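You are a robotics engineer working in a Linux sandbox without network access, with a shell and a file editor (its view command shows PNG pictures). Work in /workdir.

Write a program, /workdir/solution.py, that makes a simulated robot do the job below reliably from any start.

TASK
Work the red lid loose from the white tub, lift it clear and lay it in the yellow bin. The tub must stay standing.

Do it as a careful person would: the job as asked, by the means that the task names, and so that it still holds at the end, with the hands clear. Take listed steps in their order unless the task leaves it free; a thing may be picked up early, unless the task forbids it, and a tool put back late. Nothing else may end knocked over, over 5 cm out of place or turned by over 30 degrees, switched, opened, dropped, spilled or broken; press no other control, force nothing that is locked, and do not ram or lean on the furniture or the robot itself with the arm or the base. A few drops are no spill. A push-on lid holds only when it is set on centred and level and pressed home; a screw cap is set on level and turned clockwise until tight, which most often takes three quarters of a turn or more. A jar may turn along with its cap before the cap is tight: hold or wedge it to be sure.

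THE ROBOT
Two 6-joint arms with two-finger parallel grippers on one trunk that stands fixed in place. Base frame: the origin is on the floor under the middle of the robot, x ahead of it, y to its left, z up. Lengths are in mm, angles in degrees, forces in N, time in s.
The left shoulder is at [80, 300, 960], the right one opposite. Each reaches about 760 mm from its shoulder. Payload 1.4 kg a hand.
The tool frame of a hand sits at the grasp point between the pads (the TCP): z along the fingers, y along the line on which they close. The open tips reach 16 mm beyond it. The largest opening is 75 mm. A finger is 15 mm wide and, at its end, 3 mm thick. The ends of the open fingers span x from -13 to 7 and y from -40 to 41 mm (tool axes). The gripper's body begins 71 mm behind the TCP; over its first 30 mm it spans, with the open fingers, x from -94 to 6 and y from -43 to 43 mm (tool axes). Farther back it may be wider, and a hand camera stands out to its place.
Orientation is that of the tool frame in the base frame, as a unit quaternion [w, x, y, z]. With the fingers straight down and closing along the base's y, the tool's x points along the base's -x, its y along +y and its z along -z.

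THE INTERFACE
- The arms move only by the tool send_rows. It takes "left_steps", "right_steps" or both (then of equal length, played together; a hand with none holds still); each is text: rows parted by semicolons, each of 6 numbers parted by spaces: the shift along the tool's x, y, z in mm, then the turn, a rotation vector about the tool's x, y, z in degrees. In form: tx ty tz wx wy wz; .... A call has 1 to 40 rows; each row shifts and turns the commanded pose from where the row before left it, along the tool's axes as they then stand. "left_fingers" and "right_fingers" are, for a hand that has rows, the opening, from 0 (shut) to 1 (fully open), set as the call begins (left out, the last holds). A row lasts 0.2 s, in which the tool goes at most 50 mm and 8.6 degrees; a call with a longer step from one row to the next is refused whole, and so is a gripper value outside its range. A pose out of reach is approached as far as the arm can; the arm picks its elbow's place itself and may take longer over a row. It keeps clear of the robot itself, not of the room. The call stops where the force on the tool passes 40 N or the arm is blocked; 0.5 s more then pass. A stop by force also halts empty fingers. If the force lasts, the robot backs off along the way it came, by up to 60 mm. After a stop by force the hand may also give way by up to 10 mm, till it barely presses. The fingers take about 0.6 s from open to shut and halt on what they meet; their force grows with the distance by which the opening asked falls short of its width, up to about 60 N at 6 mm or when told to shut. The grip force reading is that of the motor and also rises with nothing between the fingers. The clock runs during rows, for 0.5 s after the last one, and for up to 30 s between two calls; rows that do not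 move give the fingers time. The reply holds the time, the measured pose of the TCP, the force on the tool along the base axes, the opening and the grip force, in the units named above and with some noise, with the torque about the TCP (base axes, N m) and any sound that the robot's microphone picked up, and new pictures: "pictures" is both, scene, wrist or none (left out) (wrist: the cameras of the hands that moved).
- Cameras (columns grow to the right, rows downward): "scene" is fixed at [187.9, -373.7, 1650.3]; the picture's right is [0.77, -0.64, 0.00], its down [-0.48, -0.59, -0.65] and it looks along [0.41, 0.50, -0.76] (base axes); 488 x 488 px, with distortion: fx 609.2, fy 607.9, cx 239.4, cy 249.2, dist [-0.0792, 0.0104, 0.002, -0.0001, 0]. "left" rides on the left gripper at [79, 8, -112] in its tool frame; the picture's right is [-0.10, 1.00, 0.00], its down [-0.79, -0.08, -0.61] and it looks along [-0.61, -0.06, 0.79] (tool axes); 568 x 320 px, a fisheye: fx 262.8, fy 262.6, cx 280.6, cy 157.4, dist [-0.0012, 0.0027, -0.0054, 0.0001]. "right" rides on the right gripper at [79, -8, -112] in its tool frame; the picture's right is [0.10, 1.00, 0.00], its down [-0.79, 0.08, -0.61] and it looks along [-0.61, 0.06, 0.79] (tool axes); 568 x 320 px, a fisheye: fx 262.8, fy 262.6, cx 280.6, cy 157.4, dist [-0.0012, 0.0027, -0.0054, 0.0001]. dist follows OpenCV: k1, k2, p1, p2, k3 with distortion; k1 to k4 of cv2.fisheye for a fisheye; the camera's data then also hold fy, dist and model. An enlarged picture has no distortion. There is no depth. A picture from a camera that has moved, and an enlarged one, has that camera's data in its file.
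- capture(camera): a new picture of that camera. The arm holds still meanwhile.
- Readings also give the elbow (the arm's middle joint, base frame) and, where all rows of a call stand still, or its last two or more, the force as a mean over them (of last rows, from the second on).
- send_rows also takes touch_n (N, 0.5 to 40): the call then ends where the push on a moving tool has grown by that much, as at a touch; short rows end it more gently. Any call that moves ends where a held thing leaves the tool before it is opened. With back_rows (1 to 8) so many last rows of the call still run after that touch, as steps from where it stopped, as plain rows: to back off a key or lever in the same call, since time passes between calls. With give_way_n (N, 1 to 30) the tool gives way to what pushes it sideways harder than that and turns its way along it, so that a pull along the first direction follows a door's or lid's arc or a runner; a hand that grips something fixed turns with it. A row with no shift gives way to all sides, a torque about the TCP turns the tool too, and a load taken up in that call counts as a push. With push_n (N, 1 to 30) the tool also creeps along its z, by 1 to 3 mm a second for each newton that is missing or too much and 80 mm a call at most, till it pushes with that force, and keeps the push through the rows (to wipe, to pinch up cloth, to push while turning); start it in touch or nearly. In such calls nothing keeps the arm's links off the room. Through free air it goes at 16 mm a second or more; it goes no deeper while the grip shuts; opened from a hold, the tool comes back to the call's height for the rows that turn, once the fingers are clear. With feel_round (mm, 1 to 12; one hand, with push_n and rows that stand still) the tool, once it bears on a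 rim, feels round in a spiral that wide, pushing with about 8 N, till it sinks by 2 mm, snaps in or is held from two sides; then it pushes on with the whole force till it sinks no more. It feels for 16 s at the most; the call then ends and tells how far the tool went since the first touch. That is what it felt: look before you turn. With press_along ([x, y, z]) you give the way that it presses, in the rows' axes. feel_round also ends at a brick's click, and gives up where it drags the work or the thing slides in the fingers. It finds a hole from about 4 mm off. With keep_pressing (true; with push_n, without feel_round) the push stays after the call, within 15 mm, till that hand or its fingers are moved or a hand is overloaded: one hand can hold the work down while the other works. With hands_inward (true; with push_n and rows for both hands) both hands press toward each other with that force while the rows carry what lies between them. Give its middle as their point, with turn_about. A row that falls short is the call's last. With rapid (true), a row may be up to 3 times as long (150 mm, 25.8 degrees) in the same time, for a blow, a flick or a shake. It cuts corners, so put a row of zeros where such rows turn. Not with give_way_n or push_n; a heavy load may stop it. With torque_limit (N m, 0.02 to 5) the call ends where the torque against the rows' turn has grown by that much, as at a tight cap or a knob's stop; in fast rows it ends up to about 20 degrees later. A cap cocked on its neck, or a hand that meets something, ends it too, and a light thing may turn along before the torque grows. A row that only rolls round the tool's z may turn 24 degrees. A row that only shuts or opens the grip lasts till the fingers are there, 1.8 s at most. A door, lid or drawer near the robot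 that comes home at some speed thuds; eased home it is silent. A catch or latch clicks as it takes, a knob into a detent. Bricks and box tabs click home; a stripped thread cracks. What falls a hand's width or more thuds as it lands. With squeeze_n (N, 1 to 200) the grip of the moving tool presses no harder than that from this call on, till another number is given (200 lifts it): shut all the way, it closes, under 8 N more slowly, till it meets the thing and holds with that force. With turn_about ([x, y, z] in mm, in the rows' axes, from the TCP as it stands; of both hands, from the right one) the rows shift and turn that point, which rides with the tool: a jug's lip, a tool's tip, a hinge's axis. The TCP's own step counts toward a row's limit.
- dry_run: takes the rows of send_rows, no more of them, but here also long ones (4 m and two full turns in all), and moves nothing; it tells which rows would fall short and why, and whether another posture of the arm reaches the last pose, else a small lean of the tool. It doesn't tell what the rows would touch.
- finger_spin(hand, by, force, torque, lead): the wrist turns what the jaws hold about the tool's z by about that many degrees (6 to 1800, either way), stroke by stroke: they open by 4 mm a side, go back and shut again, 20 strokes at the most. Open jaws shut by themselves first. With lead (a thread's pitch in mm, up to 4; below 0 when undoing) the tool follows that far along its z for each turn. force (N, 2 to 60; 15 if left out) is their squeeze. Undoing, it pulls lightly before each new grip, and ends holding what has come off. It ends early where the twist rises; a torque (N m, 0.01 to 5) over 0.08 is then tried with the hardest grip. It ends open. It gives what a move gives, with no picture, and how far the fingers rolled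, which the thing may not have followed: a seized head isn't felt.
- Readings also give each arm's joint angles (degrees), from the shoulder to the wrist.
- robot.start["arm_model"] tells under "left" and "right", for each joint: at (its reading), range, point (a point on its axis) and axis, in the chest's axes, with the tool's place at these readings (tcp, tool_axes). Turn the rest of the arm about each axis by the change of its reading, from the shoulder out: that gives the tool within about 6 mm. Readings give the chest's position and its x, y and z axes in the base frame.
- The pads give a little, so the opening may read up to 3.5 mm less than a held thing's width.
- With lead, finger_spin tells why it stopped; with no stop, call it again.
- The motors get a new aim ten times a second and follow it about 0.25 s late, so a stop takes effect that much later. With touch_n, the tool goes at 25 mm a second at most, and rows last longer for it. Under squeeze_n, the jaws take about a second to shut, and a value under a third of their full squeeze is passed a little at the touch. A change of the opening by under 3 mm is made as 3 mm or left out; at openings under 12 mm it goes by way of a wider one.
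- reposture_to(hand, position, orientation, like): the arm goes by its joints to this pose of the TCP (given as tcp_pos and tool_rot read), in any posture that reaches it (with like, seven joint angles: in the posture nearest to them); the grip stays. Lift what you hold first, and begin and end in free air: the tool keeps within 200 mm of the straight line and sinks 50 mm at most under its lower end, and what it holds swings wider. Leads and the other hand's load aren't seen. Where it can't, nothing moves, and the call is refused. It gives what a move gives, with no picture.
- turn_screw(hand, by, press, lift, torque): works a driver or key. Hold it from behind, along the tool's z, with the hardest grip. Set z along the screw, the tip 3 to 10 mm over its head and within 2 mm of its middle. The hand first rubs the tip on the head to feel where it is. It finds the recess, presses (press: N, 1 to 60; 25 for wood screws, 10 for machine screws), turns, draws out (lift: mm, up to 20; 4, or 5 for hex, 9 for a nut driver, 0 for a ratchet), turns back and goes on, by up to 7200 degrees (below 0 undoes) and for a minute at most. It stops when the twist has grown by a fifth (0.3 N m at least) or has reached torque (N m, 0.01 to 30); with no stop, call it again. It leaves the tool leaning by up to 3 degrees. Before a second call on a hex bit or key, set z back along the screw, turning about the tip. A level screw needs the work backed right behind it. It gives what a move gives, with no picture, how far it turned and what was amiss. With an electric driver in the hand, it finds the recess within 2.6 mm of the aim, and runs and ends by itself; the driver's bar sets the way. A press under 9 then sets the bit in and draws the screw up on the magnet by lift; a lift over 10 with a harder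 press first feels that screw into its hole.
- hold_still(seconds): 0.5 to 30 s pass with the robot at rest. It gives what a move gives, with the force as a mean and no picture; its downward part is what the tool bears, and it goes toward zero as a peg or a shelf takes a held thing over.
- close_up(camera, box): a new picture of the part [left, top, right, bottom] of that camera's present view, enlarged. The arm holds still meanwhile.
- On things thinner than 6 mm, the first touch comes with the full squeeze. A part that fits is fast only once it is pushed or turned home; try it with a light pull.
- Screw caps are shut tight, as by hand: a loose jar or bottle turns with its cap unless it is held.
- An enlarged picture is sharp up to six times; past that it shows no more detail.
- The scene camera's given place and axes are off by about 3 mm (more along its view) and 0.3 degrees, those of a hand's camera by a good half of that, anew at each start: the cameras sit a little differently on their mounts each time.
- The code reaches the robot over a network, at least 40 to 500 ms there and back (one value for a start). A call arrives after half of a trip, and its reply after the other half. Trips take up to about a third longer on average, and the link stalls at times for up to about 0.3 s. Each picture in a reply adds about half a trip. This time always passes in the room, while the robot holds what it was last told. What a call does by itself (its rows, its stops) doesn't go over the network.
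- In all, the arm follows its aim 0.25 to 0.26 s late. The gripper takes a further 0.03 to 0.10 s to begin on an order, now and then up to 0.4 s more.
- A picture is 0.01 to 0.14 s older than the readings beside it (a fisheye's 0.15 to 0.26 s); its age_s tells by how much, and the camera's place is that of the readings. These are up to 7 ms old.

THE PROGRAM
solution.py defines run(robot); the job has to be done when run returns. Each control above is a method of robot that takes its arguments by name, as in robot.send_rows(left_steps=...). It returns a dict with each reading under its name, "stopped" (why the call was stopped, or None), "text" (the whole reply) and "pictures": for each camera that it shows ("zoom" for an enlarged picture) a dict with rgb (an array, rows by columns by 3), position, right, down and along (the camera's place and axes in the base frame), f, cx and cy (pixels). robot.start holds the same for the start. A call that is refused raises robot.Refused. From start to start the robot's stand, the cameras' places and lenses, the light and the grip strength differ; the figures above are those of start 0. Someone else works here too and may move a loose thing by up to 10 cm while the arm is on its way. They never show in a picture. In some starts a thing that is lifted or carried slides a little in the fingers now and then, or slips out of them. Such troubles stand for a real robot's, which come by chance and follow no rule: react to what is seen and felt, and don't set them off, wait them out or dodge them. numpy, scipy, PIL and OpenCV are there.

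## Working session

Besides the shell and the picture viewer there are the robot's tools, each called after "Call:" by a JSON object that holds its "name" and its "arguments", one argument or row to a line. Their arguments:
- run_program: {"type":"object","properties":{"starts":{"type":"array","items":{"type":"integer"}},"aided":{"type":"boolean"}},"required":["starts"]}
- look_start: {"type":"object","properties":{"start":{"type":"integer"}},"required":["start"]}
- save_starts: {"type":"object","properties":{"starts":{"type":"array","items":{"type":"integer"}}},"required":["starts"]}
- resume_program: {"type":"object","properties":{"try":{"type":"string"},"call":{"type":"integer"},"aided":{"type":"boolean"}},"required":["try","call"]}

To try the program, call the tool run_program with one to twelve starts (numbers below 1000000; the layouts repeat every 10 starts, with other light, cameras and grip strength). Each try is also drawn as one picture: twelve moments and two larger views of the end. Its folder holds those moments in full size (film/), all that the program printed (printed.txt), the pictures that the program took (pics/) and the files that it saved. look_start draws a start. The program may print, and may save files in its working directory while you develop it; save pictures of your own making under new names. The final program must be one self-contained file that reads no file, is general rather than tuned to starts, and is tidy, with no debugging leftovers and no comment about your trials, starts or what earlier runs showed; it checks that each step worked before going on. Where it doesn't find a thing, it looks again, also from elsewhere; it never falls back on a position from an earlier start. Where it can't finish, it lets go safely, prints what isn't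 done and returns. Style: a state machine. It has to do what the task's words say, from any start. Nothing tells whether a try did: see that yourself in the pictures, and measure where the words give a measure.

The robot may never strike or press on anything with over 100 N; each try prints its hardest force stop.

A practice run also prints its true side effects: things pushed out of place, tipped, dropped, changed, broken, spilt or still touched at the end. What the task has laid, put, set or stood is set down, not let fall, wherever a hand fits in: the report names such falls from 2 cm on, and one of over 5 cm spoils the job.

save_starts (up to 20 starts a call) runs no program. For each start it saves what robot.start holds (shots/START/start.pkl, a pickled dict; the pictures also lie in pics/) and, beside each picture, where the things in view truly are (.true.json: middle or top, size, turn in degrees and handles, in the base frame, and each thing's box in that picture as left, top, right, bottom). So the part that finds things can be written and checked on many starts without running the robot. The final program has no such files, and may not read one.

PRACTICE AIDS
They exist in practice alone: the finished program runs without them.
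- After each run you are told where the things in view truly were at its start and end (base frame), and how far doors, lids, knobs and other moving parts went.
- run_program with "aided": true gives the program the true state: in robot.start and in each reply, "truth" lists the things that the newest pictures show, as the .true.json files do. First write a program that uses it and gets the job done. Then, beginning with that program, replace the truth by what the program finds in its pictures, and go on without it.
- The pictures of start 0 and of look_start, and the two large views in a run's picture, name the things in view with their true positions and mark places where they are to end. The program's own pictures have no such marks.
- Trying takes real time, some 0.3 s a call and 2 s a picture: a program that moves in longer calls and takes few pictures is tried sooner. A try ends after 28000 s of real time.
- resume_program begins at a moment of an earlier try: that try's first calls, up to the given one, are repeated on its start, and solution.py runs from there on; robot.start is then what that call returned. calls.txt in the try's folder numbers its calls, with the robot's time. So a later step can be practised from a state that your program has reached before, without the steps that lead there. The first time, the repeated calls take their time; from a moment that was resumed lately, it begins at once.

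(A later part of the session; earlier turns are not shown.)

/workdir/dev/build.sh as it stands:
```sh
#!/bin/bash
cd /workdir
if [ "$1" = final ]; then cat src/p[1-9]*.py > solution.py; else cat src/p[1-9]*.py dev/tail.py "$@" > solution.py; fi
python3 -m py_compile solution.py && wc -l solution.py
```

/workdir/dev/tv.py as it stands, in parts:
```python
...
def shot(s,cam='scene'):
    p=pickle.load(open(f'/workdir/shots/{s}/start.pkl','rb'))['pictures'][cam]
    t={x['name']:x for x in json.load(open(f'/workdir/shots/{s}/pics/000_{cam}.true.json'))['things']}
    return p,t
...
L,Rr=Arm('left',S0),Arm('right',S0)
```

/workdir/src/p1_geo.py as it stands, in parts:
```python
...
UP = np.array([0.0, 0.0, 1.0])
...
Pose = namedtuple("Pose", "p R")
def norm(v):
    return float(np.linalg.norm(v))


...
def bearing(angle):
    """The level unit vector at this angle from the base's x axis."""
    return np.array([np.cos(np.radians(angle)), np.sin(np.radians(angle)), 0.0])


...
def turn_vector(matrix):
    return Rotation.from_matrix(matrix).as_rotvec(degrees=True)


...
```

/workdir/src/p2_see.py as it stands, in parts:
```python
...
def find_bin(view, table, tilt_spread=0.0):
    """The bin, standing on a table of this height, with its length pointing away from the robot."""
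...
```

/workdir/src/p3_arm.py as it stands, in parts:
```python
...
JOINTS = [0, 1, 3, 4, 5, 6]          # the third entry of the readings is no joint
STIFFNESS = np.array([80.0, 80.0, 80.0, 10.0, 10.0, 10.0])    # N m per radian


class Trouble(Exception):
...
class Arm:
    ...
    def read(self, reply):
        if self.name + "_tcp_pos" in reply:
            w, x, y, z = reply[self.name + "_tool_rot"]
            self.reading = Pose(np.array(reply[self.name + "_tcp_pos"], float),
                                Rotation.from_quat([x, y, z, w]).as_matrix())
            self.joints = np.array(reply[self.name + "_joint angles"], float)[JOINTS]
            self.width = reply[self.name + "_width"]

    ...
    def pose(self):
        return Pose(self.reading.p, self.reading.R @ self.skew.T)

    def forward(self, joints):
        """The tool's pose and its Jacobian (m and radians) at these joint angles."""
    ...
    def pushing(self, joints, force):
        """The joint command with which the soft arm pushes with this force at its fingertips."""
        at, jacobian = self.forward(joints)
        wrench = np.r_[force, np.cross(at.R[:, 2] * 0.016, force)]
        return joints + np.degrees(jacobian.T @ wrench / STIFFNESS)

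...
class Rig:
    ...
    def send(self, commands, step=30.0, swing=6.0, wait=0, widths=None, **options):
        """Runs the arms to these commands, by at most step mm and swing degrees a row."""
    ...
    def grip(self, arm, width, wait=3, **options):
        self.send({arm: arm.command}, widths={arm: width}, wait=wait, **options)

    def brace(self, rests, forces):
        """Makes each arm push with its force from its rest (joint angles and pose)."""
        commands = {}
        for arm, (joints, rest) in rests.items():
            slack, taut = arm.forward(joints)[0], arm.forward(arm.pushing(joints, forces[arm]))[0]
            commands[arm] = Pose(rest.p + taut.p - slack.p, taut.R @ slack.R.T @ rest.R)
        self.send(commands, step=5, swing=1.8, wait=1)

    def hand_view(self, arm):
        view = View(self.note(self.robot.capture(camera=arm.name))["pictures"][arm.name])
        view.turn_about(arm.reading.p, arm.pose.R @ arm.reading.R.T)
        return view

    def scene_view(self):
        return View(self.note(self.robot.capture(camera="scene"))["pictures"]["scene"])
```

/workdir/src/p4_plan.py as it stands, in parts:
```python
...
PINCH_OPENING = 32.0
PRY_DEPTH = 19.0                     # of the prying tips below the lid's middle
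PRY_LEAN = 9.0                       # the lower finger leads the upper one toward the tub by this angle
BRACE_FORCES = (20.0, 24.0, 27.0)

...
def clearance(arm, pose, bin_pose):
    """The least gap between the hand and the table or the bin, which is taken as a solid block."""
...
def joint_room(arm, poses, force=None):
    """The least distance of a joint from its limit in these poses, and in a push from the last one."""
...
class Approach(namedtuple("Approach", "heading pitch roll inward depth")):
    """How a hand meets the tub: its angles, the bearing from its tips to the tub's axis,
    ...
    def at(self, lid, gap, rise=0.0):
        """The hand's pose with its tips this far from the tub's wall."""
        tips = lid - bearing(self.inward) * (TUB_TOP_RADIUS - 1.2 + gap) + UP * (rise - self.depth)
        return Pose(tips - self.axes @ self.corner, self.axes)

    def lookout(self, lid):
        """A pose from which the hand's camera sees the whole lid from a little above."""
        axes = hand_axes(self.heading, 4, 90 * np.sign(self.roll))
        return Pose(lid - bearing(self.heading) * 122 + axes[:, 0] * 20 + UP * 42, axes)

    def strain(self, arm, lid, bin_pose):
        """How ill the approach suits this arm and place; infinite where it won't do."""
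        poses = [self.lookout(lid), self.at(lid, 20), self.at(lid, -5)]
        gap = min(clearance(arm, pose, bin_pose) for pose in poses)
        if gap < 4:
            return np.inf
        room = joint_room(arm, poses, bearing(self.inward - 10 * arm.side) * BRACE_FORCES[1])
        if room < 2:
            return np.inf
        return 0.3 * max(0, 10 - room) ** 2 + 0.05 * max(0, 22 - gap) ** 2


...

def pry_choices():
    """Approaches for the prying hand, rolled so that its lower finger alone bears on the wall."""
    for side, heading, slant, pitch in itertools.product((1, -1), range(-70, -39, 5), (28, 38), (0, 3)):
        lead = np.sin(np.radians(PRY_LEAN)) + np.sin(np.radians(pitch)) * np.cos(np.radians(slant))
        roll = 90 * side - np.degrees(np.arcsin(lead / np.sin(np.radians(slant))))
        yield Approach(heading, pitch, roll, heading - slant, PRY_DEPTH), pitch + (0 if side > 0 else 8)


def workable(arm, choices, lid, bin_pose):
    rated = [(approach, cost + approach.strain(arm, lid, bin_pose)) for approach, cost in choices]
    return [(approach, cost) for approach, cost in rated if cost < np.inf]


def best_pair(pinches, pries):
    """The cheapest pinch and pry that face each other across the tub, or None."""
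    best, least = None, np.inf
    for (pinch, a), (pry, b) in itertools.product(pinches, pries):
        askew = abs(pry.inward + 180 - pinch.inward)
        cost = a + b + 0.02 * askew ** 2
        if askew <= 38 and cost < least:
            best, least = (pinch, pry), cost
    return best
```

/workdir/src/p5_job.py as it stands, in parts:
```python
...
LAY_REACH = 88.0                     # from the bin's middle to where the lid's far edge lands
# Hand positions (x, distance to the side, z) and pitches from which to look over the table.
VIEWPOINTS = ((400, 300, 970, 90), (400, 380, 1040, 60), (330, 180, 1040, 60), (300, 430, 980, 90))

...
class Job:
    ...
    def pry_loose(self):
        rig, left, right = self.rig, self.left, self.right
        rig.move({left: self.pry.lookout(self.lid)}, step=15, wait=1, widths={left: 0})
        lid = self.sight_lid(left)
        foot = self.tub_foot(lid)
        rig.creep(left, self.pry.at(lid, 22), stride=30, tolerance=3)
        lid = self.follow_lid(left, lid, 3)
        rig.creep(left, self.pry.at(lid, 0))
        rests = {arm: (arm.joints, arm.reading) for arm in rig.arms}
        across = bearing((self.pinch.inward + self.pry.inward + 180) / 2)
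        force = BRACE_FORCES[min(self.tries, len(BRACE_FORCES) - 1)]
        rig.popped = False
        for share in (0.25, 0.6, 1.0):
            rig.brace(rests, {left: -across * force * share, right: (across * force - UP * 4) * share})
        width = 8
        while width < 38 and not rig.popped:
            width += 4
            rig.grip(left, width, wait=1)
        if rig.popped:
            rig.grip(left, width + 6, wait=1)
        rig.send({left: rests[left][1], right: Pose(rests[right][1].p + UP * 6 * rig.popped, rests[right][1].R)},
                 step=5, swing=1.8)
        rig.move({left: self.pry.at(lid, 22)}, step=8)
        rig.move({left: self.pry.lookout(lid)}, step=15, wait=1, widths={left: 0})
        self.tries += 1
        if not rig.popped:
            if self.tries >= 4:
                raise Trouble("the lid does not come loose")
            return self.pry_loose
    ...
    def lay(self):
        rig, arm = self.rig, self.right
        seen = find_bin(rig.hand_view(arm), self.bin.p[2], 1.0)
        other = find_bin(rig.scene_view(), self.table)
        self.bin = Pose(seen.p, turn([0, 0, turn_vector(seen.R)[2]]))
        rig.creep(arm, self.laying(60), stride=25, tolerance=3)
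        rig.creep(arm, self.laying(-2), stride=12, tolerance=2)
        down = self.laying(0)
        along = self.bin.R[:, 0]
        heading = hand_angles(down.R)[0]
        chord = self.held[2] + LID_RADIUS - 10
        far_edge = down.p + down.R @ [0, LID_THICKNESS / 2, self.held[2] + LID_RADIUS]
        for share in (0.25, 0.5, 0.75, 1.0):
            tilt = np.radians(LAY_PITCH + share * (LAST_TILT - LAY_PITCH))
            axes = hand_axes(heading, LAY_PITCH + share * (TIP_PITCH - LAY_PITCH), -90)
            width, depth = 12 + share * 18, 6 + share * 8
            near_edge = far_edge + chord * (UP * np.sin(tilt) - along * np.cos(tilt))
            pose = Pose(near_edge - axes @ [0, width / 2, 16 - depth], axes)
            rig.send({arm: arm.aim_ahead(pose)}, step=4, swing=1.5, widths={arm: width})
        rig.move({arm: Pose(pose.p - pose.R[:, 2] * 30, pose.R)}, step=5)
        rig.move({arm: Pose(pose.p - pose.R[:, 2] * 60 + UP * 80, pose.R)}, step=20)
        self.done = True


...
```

```bash
cd /workdir; python3 - <<'EOF'
import re
s=open('src/p4_plan.py').read()
s=s.replace("PRY_DEPTH = 19.0 ","PRY_DEPTH = 18.0 ").replace("PRY_LEAN = 9.0  ","PRY_LEAN = 10.0 ")
s=s.replace("BRACE_FORCES = (20.0, 24.0, 27.0)","BRACE_FORCE = 20.0")
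s=s.replace("bearing(self.inward - 10 * arm.side) * BRACE_FORCES[1])","bearing(self.inward) * BRACE_FORCE)")
a=s.index("def pry_choices"); b=s.index("def workable")
s=s[:a]+'''def pry_choices():
    """Approaches for the prying hand, rolled so that its lower finger alone bears on the wall."""
    for heading, slant, pitch in itertools.product(range(-75, -34, 5), (40, 50), (0, 3)):
        lead = np.sin(np.radians(PRY_LEAN)) + np.sin(np.radians(pitch)) * np.cos(np.radians(slant))
        roll = -90 - np.degrees(np.arcsin(lead / np.sin(np.radians(slant))))
        yield Approach(heading, pitch, roll, heading - slant, PRY_DEPTH), pitch + 0.4 * (slant - 40)


'''+s[b:]
s=s.replace("cost = a + b + 0.02 * askew ** 2","cost = a + b + 0.05 * askew ** 2").replace("askew <= 38","askew <= 30")
open('src/p4_plan.py','w').write(s)
EOF
cat dev/t5.py; cat dev/tv.py | head -30
```

```text
exec(open('/workdir/dev/tv.py').read())
for T,Bo in [((540,100),None),((570,100),None),((600,100),None),((600,200),(640,-170)),((650,150),None),((650,50),None),((700,100),(640,-170)),((750,100),(690,-170)),((720,-20),(690,-220)),((600,60),(640,-170)),((600,30),(640,-170)),((600,0),(640,-170)),((650,-20),(690,-220)),((650,250),(690,-120)),((600,100),(560,-120)),((600,100),(640,-70))]:
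    lid=np.array([*T,897.5]); B=Pose(np.array([*(Bo or (T[0]+40,T[1]-270)),800.]),np.eye(3)); t0=time.time()
    a=workable(Rr,pinch_choices(),lid,B); b=workable(L,pry_choices(),lid,B); P=best_pair(a,b)
    print(T,Bo,len(a),len(b),None if P is None else (np.array(P[0]),np.array(P[1]),'%.0f'%min(clearance(Rr,P[0].at(lid,g),B) for g in (20,-5))),'%.1fs'%(time.time()-t0))
import sys,json,pickle,glob,time
exec(''.join(open(f).read() for f in sorted(glob.glob('/workdir/src/p[1-4]*.py'))))
np.set_printoptions(precision=1,suppress=True,linewidth=200)
def load(f):
    d=json.load(open(f[:-4]+'.json')); d['rgb']=cv2.imread(f)[...,::-1].copy(); return d
def shot(s,cam='scene'):
    p=pickle.load(open(f'/workdir/shots/{s}/start.pkl','rb'))['pictures'][cam]
    t={x['name']:x for x in json.load(open(f'/workdir/shots/{s}/pics/000_{cam}.true.json'))['things']}
    return p,t
def draw(v,pts,im=None,col=(0,255,0)):
    if im is None: im=np.ascontiguousarray(v.rgb[...,::-1].clip(0,255).astype(np.uint8))
    for u in v.pixels(pts):
        if abs(u).max()<5000: cv2.circle(im,(int(round(u[0])),int(round(u[1]))),0,col,1)
    return im
S0=pickle.load(open('/workdir/shots/0/start.pkl','rb'))
L,Rr=Arm('left',S0),Arm('right',S0)
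```

```bash
cd /workdir; python3 dev/t5.py; python3 - <<'EOF'
exec(open('/workdir/dev/tv.py').read())
print(L.low,L.high,Rr.low,Rr.high)
for T in[(600,100),(650,50),(650,150)]:
    lid=np.array([*T,897.5]); B=Pose(np.array([T[0]+40,T[1]-270,800.]),np.eye(3))
    print(T)
    for a,c in pry_choices():
        if a.pitch==0 and a.inward==a.heading-40:
            poses=[a.lookout(lid),a.at(lid,20),a.at(lid,-5)]
            print(np.array(a),[round(clearance(L,p,B)) for p in poses],round(joint_room(L,poses,bearing(a.inward)*20),1),round(joint_room(L,poses[1:]),1))
EOF
```

```text
(540, 100) None 24 22 (array([ 25.,   0., -90.,  60.,   0.]), array([ -60. ,    0. , -103.1, -110. ,   18. ]), '22') 0.2s
(570, 100) None 27 27 (array([ 50.,   0., -90.,  75.,   0.]), array([ -65. ,    0. , -105.7, -105. ,   18. ]), '10') 0.2s
(600, 100) None 27 30 (array([ 50.,   0., -90.,  75.,   0.]), array([ -65. ,    0. , -105.7, -105. ,   18. ]), '10') 0.2s
(600, 200) (640, -170) 33 22 (array([ 60.,   0., -90.,  85.,   0.]), array([ -50. ,    0. , -105.7,  -90. ,   18. ]), '31') 0.2s
(650, 150) None 27 26 (array([ 50.,   0., -90.,  75.,   0.]), array([ -60. ,    0. , -105.7, -100. ,   18. ]), '10') 0.2s
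(650, 50) None 27 30 (array([ 25.,   0., -90.,  60.,   0.]), array([ -65. ,    0. , -103.1, -115. ,   18. ]), '22') 0.2s
(700, 100) (640, -170) 19 20 (array([ 30.,   0., -90.,  65.,   0.]), array([ -55. ,    0. , -103.1, -105. ,   18. ]), '10') 0.2s
(750, 100) (690, -170) 19 11 (array([ 35.,   0., -90.,  70.,   0.]), array([ -45. ,    3. , -105.7,  -95. ,   18. ]), '5') 0.2s
(720, -20) (690, -220) 9 16 (array([ 15.,   0., -90.,  50.,   0.]), array([ -50. ,    0. , -103.1, -100. ,   18. ]), '8') 0.2s
(600, 60) (640, -170) 21 34 (array([ 25.,   0., -90.,  60.,   0.]), array([ -65. ,    0. , -103.1, -115. ,   18. ]), '20') 0.2s
(600, 30) (640, -170) 15 36 (array([ 20.,   0., -90.,  55.,   0.]), array([ -70. ,    0. , -103.1, -120. ,   18. ]), '19') 0.1s
(600, 0) (640, -170) 7 36 (array([ 10.,   0., -90.,  45.,   0.]), array([ -75. ,    0. , -103.1, -125. ,   18. ]), '21') 0.1s
(650, -20) (690, -220) 15 29 (array([ 20.,   0., -90.,  55.,   0.]), array([ -65. ,    0. , -103.1, -115. ,   18. ]), '19') 0.2s
(650, 250) (690, -120) 26 18 (array([ 60.,   0., -90.,  85.,   0.]), array([ -50. ,    0. , -105.7,  -90. ,   18. ]), '31') 0.3s
(600, 100) (560, -120) 11 30 (array([ 20.,   0., -90.,  55.,   0.]), array([ -65. ,    0. , -103.1, -115. ,   18. ]), '10') 0.1s
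(600, 100) (640, -70) 9 30 (array([ 15.,   0., -90.,  50.,   0.]), array([ -65. ,    0. , -103.1, -115. ,   18. ]), '11') 0.1s
[-148.  -88.    2.  -88.    2. -118.] [173. 118. 175.  88. 178. 118.] [-148.  -88.    2.  -88.    2. -118.] [173. 118. 175.  88. 178. 118.]
(600, 100)
[ -75.     0.  -105.7 -115.    18. ] [102, 14, 14] -0.9 6.6
[ -70.     0.  -105.7 -110.    18. ] [102, 14, 14] 3.8 11.2
[ -65.     0.  -105.7 -105.    18. ] [102, 14, 14] 8.7 12.3
[ -60.     0.  -105.7 -100.    18. ] [102, 14, 14] 12.3 12.3
[ -55.     0.  -105.7  -95.    18. ] [102, 14, 14] 12.3 12.3
[ -50.     0.  -105.7  -90.    18. ] [102, 14, 14] 12.3 12.3
[ -45.     0.  -105.7  -85.    18. ] [102, 14, 14] 11.7 11.7
[ -40.     0.  -105.7  -80.    18. ] [102, 14, 14] 7.4 7.4
[ -35.     0.  -105.7  -75.    18. ] [102, 14, 14] 3.3 3.3
(650, 50)
[ -75.     0.  -105.7 -115.    18. ] [102, 14, 14] -1.0 -1.0
[ -70.     0.  -105.7 -110.    18. ] [102, 14, 14] 9.0 12.3
[ -65.     0.  -105.7 -105.    18. ] [102, 14, 14] 12.3 12.3
[ -60.     0.  -105.7 -100.    18. ] [102, 14, 14] 12.3 12.3
[ -55.     0.  -105.7  -95.    18. ] [102, 14, 14] 12.3 12.3
[ -50.     0.  -105.7  -90.    18. ] [102, 14, 14] 12.3 12.3
[ -45.     0.  -105.7  -85.    18. ] [102, 14, 14] 12.3 12.3
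[ -40.     0.  -105.7  -80.    18. ] [102, 14, 14] 12.3 12.3
[ -35.     0.  -105.7  -75.    18. ] [102, 14, 14] 12.3 12.3
(650, 150)
[ -75.     0.  -105.7 -115.    18. ] [102, 14, 14] -1.0 -1.0
[ -70.     0.  -105.7 -110.    18. ] [102, 14, 14] -1.0 -1.0
[ -65.     0.  -105.7 -105.    18. ] [102, 14, 14] 4.2 11.6
[ -60.     0.  -105.7 -100.    18. ] [102, 14, 14] 9.1 12.3
[ -55.     0.  -105.7  -95.    18. ] [102, 14, 14] 12.3 12.3
[ -50.     0.  -105.7  -90.    18. ] [102, 14, 14] 12.3 12.3
[ -45.     0.  -105.7  -85.    18. ] [102, 14, 14] 12.3 12.3
[ -40.     0.  -105.7  -80.    18. ] [102, 14, 14] 12.3 12.3
[ -35.     0.  -105.7  -75.    18. ] [102, 14, 14] 12.3 12.3
```

```bash
cd /workdir; python3 - <<'EOF'
s=open('src/p3_arm.py').read()
old=s[s.index("    def brace(self"):s.index("    def hand_view")]
new='''    def brace(self, rests, forces):
        """Makes each arm push with its force from its rest (joint angles and pose).

        The forces are scaled down where an arm would trail its command by more than it may.
        """
        def commands(scale):
            for arm, (joints, rest) in rests.items():
                slack, taut = arm.forward(joints)[0], arm.forward(arm.pushing(joints, scale * forces[arm]))[0]
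                yield arm, Pose(rest.p + taut.p - slack.p, taut.R @ slack.R.T @ rest.R)

        excess = max(max(norm(pose.p - rests[arm][1].p) / MOST_LAG,
                         norm(turn_vector(pose.R @ rests[arm][1].R.T)) / MOST_TWIST) for arm, pose in commands(1))
        self.send(dict(commands(1 / max(1, excess))), step=5, swing=1.8, wait=1)

'''
s=s.replace(old,new)
s=s.replace("    # N m per radian\n","    # N m per radian\nMOST_LAG, MOST_TWIST = 122.0, 24.0   # how far a pushing tool may trail its command\n")
open('src/p3_arm.py','w').write(s)

s=open('src/p5_job.py').read()
a=s.index("        rests = {arm: (arm.joints"); b=s.index("        rig.send({left: rests[left][1]")
s=s[:a]+'''        rests = {arm: (arm.joints, arm.reading) for arm in rig.arms}
        across = bearing((self.pinch.inward + self.pry.inward + 180) / 2)
        rig.popped = False
        for force in (5, BRACE_FORCE + 2 * self.tries):
            rig.brace(rests, {left: force * (0.12 * UP - across), right: force * (across - 0.15 * UP)})
        width = 4
        while width < 34 and not rig.popped:
            width += 4.5
            rig.grip(left, width, wait=1)
        if rig.popped:
            rig.grip(left, width + 5, wait=1)
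'''+s[b:]
s=s.replace("        other = find_bin(rig.scene_view(), self.table)\n","")
open('src/p5_job.py','w').write(s)
EOF
dev/build.sh
```

```text
791 solution.py
```

Call:
{"name": "run_program", "arguments": {
  "starts": [1],
  "aided": true
}}

```text
start 1: the program ran to its end; ended at 80 s after 66 calls; force stops 0; side effects: none; picture: runs/020_start1/film.png
truly, at the start (base frame, mm): stock tub middle [650.0, 150.0, 850.0], turned 90.0 degrees; stock tub lid middle [650.0, 150.0, 898.0], turned 90.0 degrees; dispatch bin middle [690.0, -120.0, 840.0], turned 90.0 degrees; cut lining piece middle [709.0, 461.0, 800.0], its own corners [[855.0, 314.0, 800.0], [836.0, 614.0, 800.0], [573.0, 604.0, 800.0], [591.0, 304.0, 800.0]], 100% lying open; top thread cupboard drawer middle [671.0, 400.0, 630.0], slid to 0.0 (shut 0.0, open 308.0); impulse sealer cord middle [748.0, -502.0, 895.0]; impulse sealer middle [480.0, -730.0, 925.0], turned 90.0 degrees
truly, at the end (base frame, mm): stock tub middle [649.0, 153.0, 850.0], turned 91.0 degrees; dispatch bin middle [690.0, -120.0, 840.0], turned 90.0 degrees; stock tub lid middle [717.0, -123.0, 809.0], turned 43.0 degrees; cut lining piece middle [709.0, 461.0, 800.0], its own corners [[855.0, 314.0, 800.0], [836.0, 614.0, 800.0], [573.0, 604.0, 800.0], [591.0, 304.0, 800.0]], 100% lying open; top thread cupboard drawer middle [671.0, 400.0, 630.0], slid to 0.0 (shut 0.0, open 308.0); impulse sealer cord middle [748.0, -502.0, 895.0]; impulse sealer plug middle [938.0, -470.0, 1020.0], turned -90.0 degrees
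truly, parts that move: top thread cupboard drawer slides from 0 (shut) to 308 (open) mm: 0 at the start, 0 to 0 on the way, 0 at the end; right thread cupboard door turns from 0 (shut) to 108 (open) degrees: 0 at the start, 0 to 0 on the way, 0 at the end
] 58s move<carry r p[623.3  72.5 967.4] a[ 49.9   0.1 -90. ] e[ 1.1 -0.5 -8. ] F[ 3.4  2.4 -2.3] w9.9 g50
      T  lid [649 151 958] t2 y90
[50] 62s move<carry r p[ 663.9 -153.8 1012.7] a[  0.8  37.9 -89.6] e[-1.   3.6  2.7] F[-5.9 -2.3 -2.5] w9.9 g50
      T  lid [ 724 -117  964] t36 y46
[51] capture {'camera': 'right'} hand_view<lay
         find_bin [ 683.8 -124.3  807.6] rot[-0.4  0.9  0.4] cost 15.5 mis 0.21 seen 0.98
[52] 63s creep<lay r p[ 663.6 -155.6  999.3] a[  0.4  38.  -89.8] e[-1.4  3.4  6. ] F[-6.2 -1.5 -0.3] w9.9 g50
      T  lid [ 724 -119  950] t36 y46
[53] 64s creep<lay r p[ 663.9 -157.7  980.8] a[  0.4  37.9 -89.6] e[-1.6  2.6  7.4] F[-1.8  0.5  1.2] w9.9 g50
      T  lid [ 725 -122  932] t36 y45
[54] 65s creep<lay r p[ 664.7 -158.1  963. ] a[  0.3  37.8 -89.9] e[-1.1  2.9  7.6] F[4.7 2.5 1.8] w9.9 g49
      T  lid [ 726 -122  914] t36 y45
[55] 66s creep<lay r p[ 664.7 -157.9  953.7] a[  0.4  37.8 -89.8] e[-1.   3.2  8.7] F[0.6 1.1 2.2] w9.9 g50
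      T  lid [ 726 -123  905] t36 y45
[56] 67s creep<lay r p[ 664.8 -158.7  941.6] a[  0.1  37.8 -90. ] e[-0.7  2.7  8. ] F[0.2 0.9 2.7] w9.9 g50
      T  lid [ 726 -123  893] t36 y45
[57] 68s creep<lay r p[ 665.1 -158.5  932.3] a[  0.1  37.8 -90. ] e[-0.   2.4  8.5] F[0.  0.3 3.2] w9.9 g50
      T  lid [ 726 -123  883] t36 y45
[58] 69s creep<lay r p[ 663.9 -159.1  920.5] a[  0.1  38.  -90.2] e[-0.5  1.7  7.5] F[1.6 0.2 2.3] w9.9 g50
      T  lid [ 725 -125  871] t36 y45
[59] 70s creep<lay r p[ 664.6 -158.8  910.9] a[  0.5  37.9 -90. ] e[-0.2  1.3  7.2] F[0.4 0.7 2. ] w9.9 g50
      T  lid [ 725 -124  862] t36 y46
[60] 71s creep<lay r p[ 664.  -158.5  901.4] a[  0.5  37.9 -90. ] e[-0.4  1.2  7.9] F[-3.7 -1.2  1.2] w9.9 g50
      T  lid [ 725 -124  852] t36 y46
[61] 72s lay r p[ 660.4 -158.1  890.7] a[  0.6  43.2 -90.4] e[-0.3  1.6  6.8] F[-6.7 -2.8  0.3] w17.1 g0
      T  lid [ 722 -121  842] t28 y45
[62] 73s lay r p[ 657.5 -158.8  878.7] a[  0.4  48.9 -89.9] e[-0.1  1.3  6.9] F[-0.9  0.5  0.1] w21.0 g0
      T  lid [ 719 -122  835] t22 y44
[63] 75s lay r p[ 655.8 -157.6  865. ] a[  0.6  54.6 -90.1] e[-0.2  2.2  7.9] F[-1.6 -0.9 -0.4] w26.1 g0
      T  lid [ 717 -123  809] t0 y43
[64] 76s lay r p[ 655.5 -157.9  848. ] a[  0.5  60.  -89.6] e[-0.6  2.8  7.7] F[-3.1 -0.6  0.3] w30.0 g0
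[65] 78s move<lay r p[ 641.4 -160.   865.9] a[  0.3  60.7 -90. ] e[ 0.5 -1.4 -8.3] F[1.9 0.6 0.1] w30.0 g0
[66] 80s move<lay r p[ 627.3 -159.4  983.6] a[  1.5  59.6 -89.1] e[ 1.4 -0.7  3.5] F[-4.6 -2.5 -2.1] w30.0 g0
```

```bash
cd /workdir; grep -v "creep<\|^      T" runs/020_start1/printed.txt | cut -c1-150 | sed -n 1,62p
```

```text
[1] 1s move<park l p[399.1 301.  963.2] a[ 0.  89.3  0.2] e[-0.9  1.  -6.8] F[-1.6  0.5 -2.3] w75.0 g0
[1] 1s move<park r p[ 399.5 -300.4  964.6] a[ 0.  89.3 -0.1] e[-0.5 -0.4 -5.4] F[ 0.7 -0.6 -2.6] w75.0 g0
[2] capture {'camera': 'scene'} scene_view<survey
         find_lid None
[3] 4s move<park l p[ 399.4  379.2 1035.2] a[-31.   60.7  -1.2] e[-0.6 -0.8 -4.8] F[ 0.6 -2.1 -1.3] w75.0 g0
[3] 4s move<park r p[ 400.3 -380.  1033.8] a[30.5 60.9  0.9] e[ 0.3  0.  -6.2] F[ 2.2 -0.6  0.1] w75.0 g0
[4] capture {'camera': 'scene'} scene_view<survey
         find_lid [650.5 149.3 900.9] rot[-0.3  0.2  0. ] cost 1.9 mis 0.18 seen 0.98
         find_bin None
[5] 6s move<park l p[ 330.5  179.2 1040.6] a[-30.8  60.3  -0.4] e[ 0.5 -0.8  0.6] F[ 2.7 -0.3  2.8] w75.0 g0
[5] 6s move<park r p[ 330.8 -180.4 1040.8] a[30.7 60.4  0.6] e[ 0.8 -0.4  0.8] F[2.9 1.4 3.4] w75.0 g0
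[6] capture {'camera': 'scene'} scene_view<survey
         find_lid [650.3 148.7 901.1] rot[-0.3  0.3  0. ] cost 2.0 mis 0.18 seen 0.98
         find_bin [ 689.2 -121.4  803.1] rot[ 0.   0.  -0.2] cost 0.7 mis 0.00 seen 0.87
   PLAN [ 50.   0. -90.  75.   0.] [ -60.     0.  -105.7 -100.    18. ] skew [0. 0. 0.] [0. 0. 0.]
[7] 10s move<stage l p[539.3 262.5 994.5] a[-41.9  28.3 -80.6] e[-2.6 -1.9  1.4] F[-3.  -0.6  1.5] w0.0 g34
[7] 10s move<stage r p[555.3  18.5 994.1] a[ 34.7  28.4 -80.4] e[-1.9 -3.9  1. ] F[-6.8 -6.  -0.3] w31.8 g0
[8] 12s move<stage l p[571.5 244.6 946.4] a[-59.4   4.2 -89.8] e[-0.4  0.2  3.3] F[-4.  -0.4  1.9] w0.0 g35
[8] 12s move<stage r p[584.4  42.1 943.8] a[ 49.9   4.4 -89.5] e[-2.8 -0.3  0.7] F[-3.1 -1.5  0.7] w31.8 g0
[9] capture {'camera': 'left'} hand_view<sight_lid
         find_lid [643.8 148.8 905.5] rot[ 1.5 -4.3  0. ] cost 5.1 mis 0.27 seen 0.98
[10] capture {'camera': 'right'} hand_view<sight_lid
         find_lid [646.  148.2 912.5] rot[ 2.5 -0.   0. ] cost 6.3 mis 0.31 seen 0.97
   PLAN [ 50.   0. -90.  75.   0.] [ -60.     0.  -105.7 -100.    18. ] skew [ 1.9 -0.1  1.6] [ 0.9 -0.3  4.4]
[11] 13s move<take_rim l p[569.9 243.4 948.3] a[-59.7   3.9 -90.4] e[ 2.3  1.1 -1.5] F[ 1.6  0.2 -0.7] w0.0 g34
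[11] 13s move<take_rim r p[583.8  41.5 949.9] a[ 49.8   4.4 -90.2] e[0.9 1.1 0.1] F[ 1.7  2.  -0.3] w31.8 g0
[12] capture {'camera': 'right'} hand_view<sight_lid
         find_lid [647.5 149.  907.2] rot[ 0.3 -0.1  0. ] cost 6.0 mis 0.31 seen 0.97
[15] capture {'camera': 'right'} hand_view<follow_lid
         track_lid [645.  146.5 907.5] rot[ 0.  -0.7  0. ] cost 4.9 mis 0.23 seen 1.02
[20] capture {'camera': 'right'} hand_view<follow_lid
         track_lid [642.2 149.7 907.7] rot[-0.2 -0.5  0. ] cost 5.9 mis 0.25 seen 1.02
[21] 22s grip<take_rim r p[623.6  74.8 908.1] a[ 50.1  -0.2 -89.9] e[ 1.5 -1.2  8.4] F[-3.2 -1.8  2.1] w9.9 g50
[22] capture {'camera': 'right'} hand_view<follow_lid
         track_lid [642.6 150.7 907.7] rot[-0.4 -0.6  0. ] cost 9.7 mis 0.25 seen 0.42
[23] 23s move<pry_loose l p[566.1 244.9 945.7] a[-60.    4.  -90.9] e[ 1.8 -1.5 -4. ] F[ 4.  -0.1 -1.4] w0.0 g35
[24] capture {'camera': 'left'} hand_view<sight_lid
         find_lid [639.  152.3 904.1] rot[-0.   0.4  0. ] cost 5.1 mis 0.21 seen 0.98
[25] capture {'camera': 'left'} hand_view<tub_foot
[30] capture {'camera': 'left'} hand_view<follow_lid
         track_lid [637.9 149.7 903.3] rot[0.8 0.1 0. ] cost 5.4 mis 0.21 seen 0.46
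[36] 35s brace<pry_loose l p[645.3 226.4 883.6] a[ -60.3    0.1 -105.7] e[ 9.8 21.1 -2.2] F[-2.4  2.8  0.1] w0.0 g35
[36] 35s brace<pry_loose r p[622.2  77.8 909. ] a[ 50.5  -0.2 -90.1] e[ 16.2 -22.7   7.7] F[-0.7 -5.   0.5] w9.9 g50
[37] 39s brace<pry_loose l p[643.4 219.1 883.9] a[ -61.6   -0.  -104.9] e[44.7 76.1 -4.9] F[ 5.6 17.2 -3.3] w0.0 g34
[37] 39s brace<pry_loose r p[617.8  83.6 909.2] a[ 51.6  -0.4 -90.2] e[ 71.4 -82.3  27.8] F[ -4.8 -17.6   2.3] w9.9 g50
[38] 41s grip<pry_loose l p[643.6 219.8 888.1] a[ -61.6   -0.6 -104.5] e[44.9 76.8 -0.7] F[ 2.3 17.1 -2.3] w8.1 g0
[39] 42s grip<pry_loose l p[643.9 220.  887.6] a[ -61.7   -0.  -104.2] e[45.2 77.  -1.2] F[ 4.7 17.2 -1.9] w12.0 g0
[40] 43s grip<pry_loose l p[643.1 219.4 888.6] a[ -62.    -0.2 -104.4] e[44.4 76.4 -0.2] F[ 2.2 17.8 -1.3] w17.7 g0
     | heard: pop
[41] 44s grip<pry_loose l p[643.3 219.6 890.6] a[ -62.    -0.2 -103.4] e[44.6 76.6  1.8] F[ 6.2 18.  -2.1] w22.5 g0
[42] 50s pry_loose l p[646.  229.2 888. ] a[ -60.3   -0.2 -105.1] e[-0.4  0.3  3.6] F[-3.3 -0.9  1.4] w22.8 g0
[42] 50s pry_loose r p[623.2  73.7 909.9] a[ 49.9  -0.1 -90.1] e[-0.4 -1.6 -4.4] F[-3.2 -2.1  0.9] w9.9 g50
[43] 51s move<pry_loose l p[650.7 249.1 889.2] a[ -60.    -0.4 -104.3] e[ 1.  -1.4  5.5] F[-9.8 -2.9  3. ] w22.8 g0
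[44] 53s move<pry_loose l p[562.3 244.4 939.5] a[-60.1   4.  -90.9] e[ 2.8 -1.  -5.8] F[ 5.1  0.9 -2.3] w0.0 g38
[48] capture {'camera': 'left'} hand_view<tub_foot
[49] 58s move<carry r p[623.3  72.5 967.4] a[ 49.9   0.1 -90. ] e[ 1.1 -0.5 -8. ] F[ 3.4  2.4 -2.3] w9.9 g50
[50] 62s move<carry r p[ 663.9 -153.8 1012.7] a[  0.8  37.9 -89.6] e[-1.   3.6  2.7] F[-5.9 -2.3 -2.5] w9.9 g50
[51] capture {'camera': 'right'} hand_view<lay
         find_bin [ 683.8 -124.3  807.6] rot[-0.4  0.9  0.4] cost 15.5 mis 0.21 seen 0.98
[61] 72s lay r p[ 660.4 -158.1  890.7] a[  0.6  43.2 -90.4] e[-0.3  1.6  6.8] F[-6.7 -2.8  0.3] w17.1 g0
[62] 73s lay r p[ 657.5 -158.8  878.7] a[  0.4  48.9 -89.9] e[-0.1  1.3  6.9] F[-0.9  0.5  0.1] w21.0 g0
[63] 75s lay r p[ 655.8 -157.6  865. ] a[  0.6  54.6 -90.1] e[-0.2  2.2  7.9] F[-1.6 -0.9 -0.4] w26.1 g0
```

View /workdir/runs/020_start1/film.png

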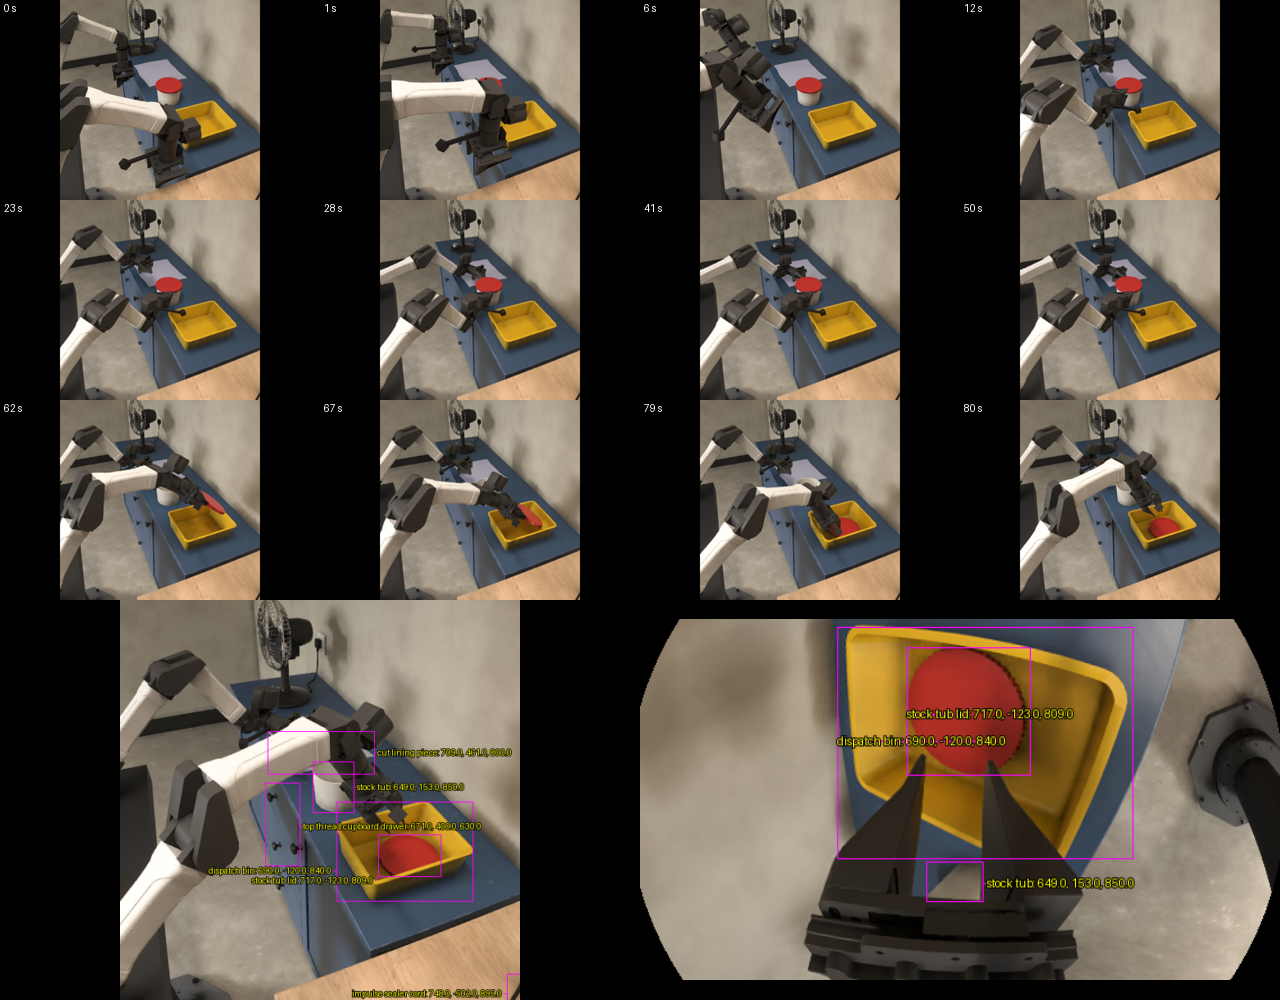

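```bash
cd /workdir; python3 - <<'EOF'
exec(open('/workdir/dev/tv.py').read())
for s in range(0,40,3):
    p,t=shot(s); print(s,np.array(p['position']),np.round(p['along'],2).tolist(),round(p['f']),t.get('stock tub',{}).get('centre'))
s=open('src/p5_job.py').read()
s=s.replace("VIEWPOINTS = ((400, 300, 970, 90), (400, 380, 1040, 60), (330, 180, 1040, 60), (300, 430, 980, 90))","VIEWPOINTS = ((330, 180, 1040, 60), (400, 300, 970, 90), (400, 380, 1040, 60), (300, 430, 980, 90))")
open('src/p5_job.py','w').write(s)
EOF
cat > dev/q.py <<'EOF'
QUIET=()
_run2=run
def run(robot):
    try: _run2(robot)
    except Trouble as e:
        print('TROUBLE',e)
        r=JOB.rig.robot
        r.hold_still(seconds=1)
        for c in('scene','left','right'): r.capture(camera=c)
    print('\n'*3+' '*3000)
EOF
dev/build.sh dev/q.py
```

```text
0 [ 187.9 -373.7 1650.3] [0.41, 0.5, -0.76] 609 [600.0, 100.0, 850.0]
3 [ 456.5 -707.3 1416.7] [0.11, 0.88, -0.46] 609 [650.0, 100.0, 850.0]
6 [ 148.   424.2 1590.9] [0.4, -0.52, -0.75] 462 [650.0, 50.0, 850.0]
9 [ 217.6  357.5 1673.2] [0.4, -0.46, -0.79] 603 [650.0, 150.0, 850.0]
12 [ 145.5  452.5 1561.7] [0.41, -0.55, -0.73] 462 [650.0, 50.0, 850.0]
15 [ 530.3 -683.8 1465. ] [-0.0, 0.87, -0.5] 609 [650.0, 150.0, 850.0]
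18 [ 222.5 -389.8 1657.9] [0.32, 0.44, -0.84] 486 [600.0, 100.0, 850.0]
21 [ 194.5 -794.1 1795.9] [0.27, 0.66, -0.7] 609 [650.0, 150.0, 850.0]
24 [ 417.8  667.5 1456.6] [0.1, -0.85, -0.52] 609 [600.0, 100.0, 850.0]
27 [  52.4 -708.6 1799.9] [0.38, 0.59, -0.71] 609 [650.0, 100.0, 850.0]
30 [ 681.7 -572.6 1551.7] [-0.27, 0.69, -0.67] 609 [600.0, 100.0, 850.0]
33 [ 268.7 -525.2 1577.8] [0.31, 0.58, -0.75] 473 [650.0, 100.0, 850.0]
36 [ 507.8 -699.1 1445.3] [0.03, 0.85, -0.52] 609 [650.0, 50.0, 850.0]
39 [ 254.  -608.  1475.8] [0.31, 0.71, -0.63] 472 [650.0, 150.0, 850.0]
801 solution.py
```

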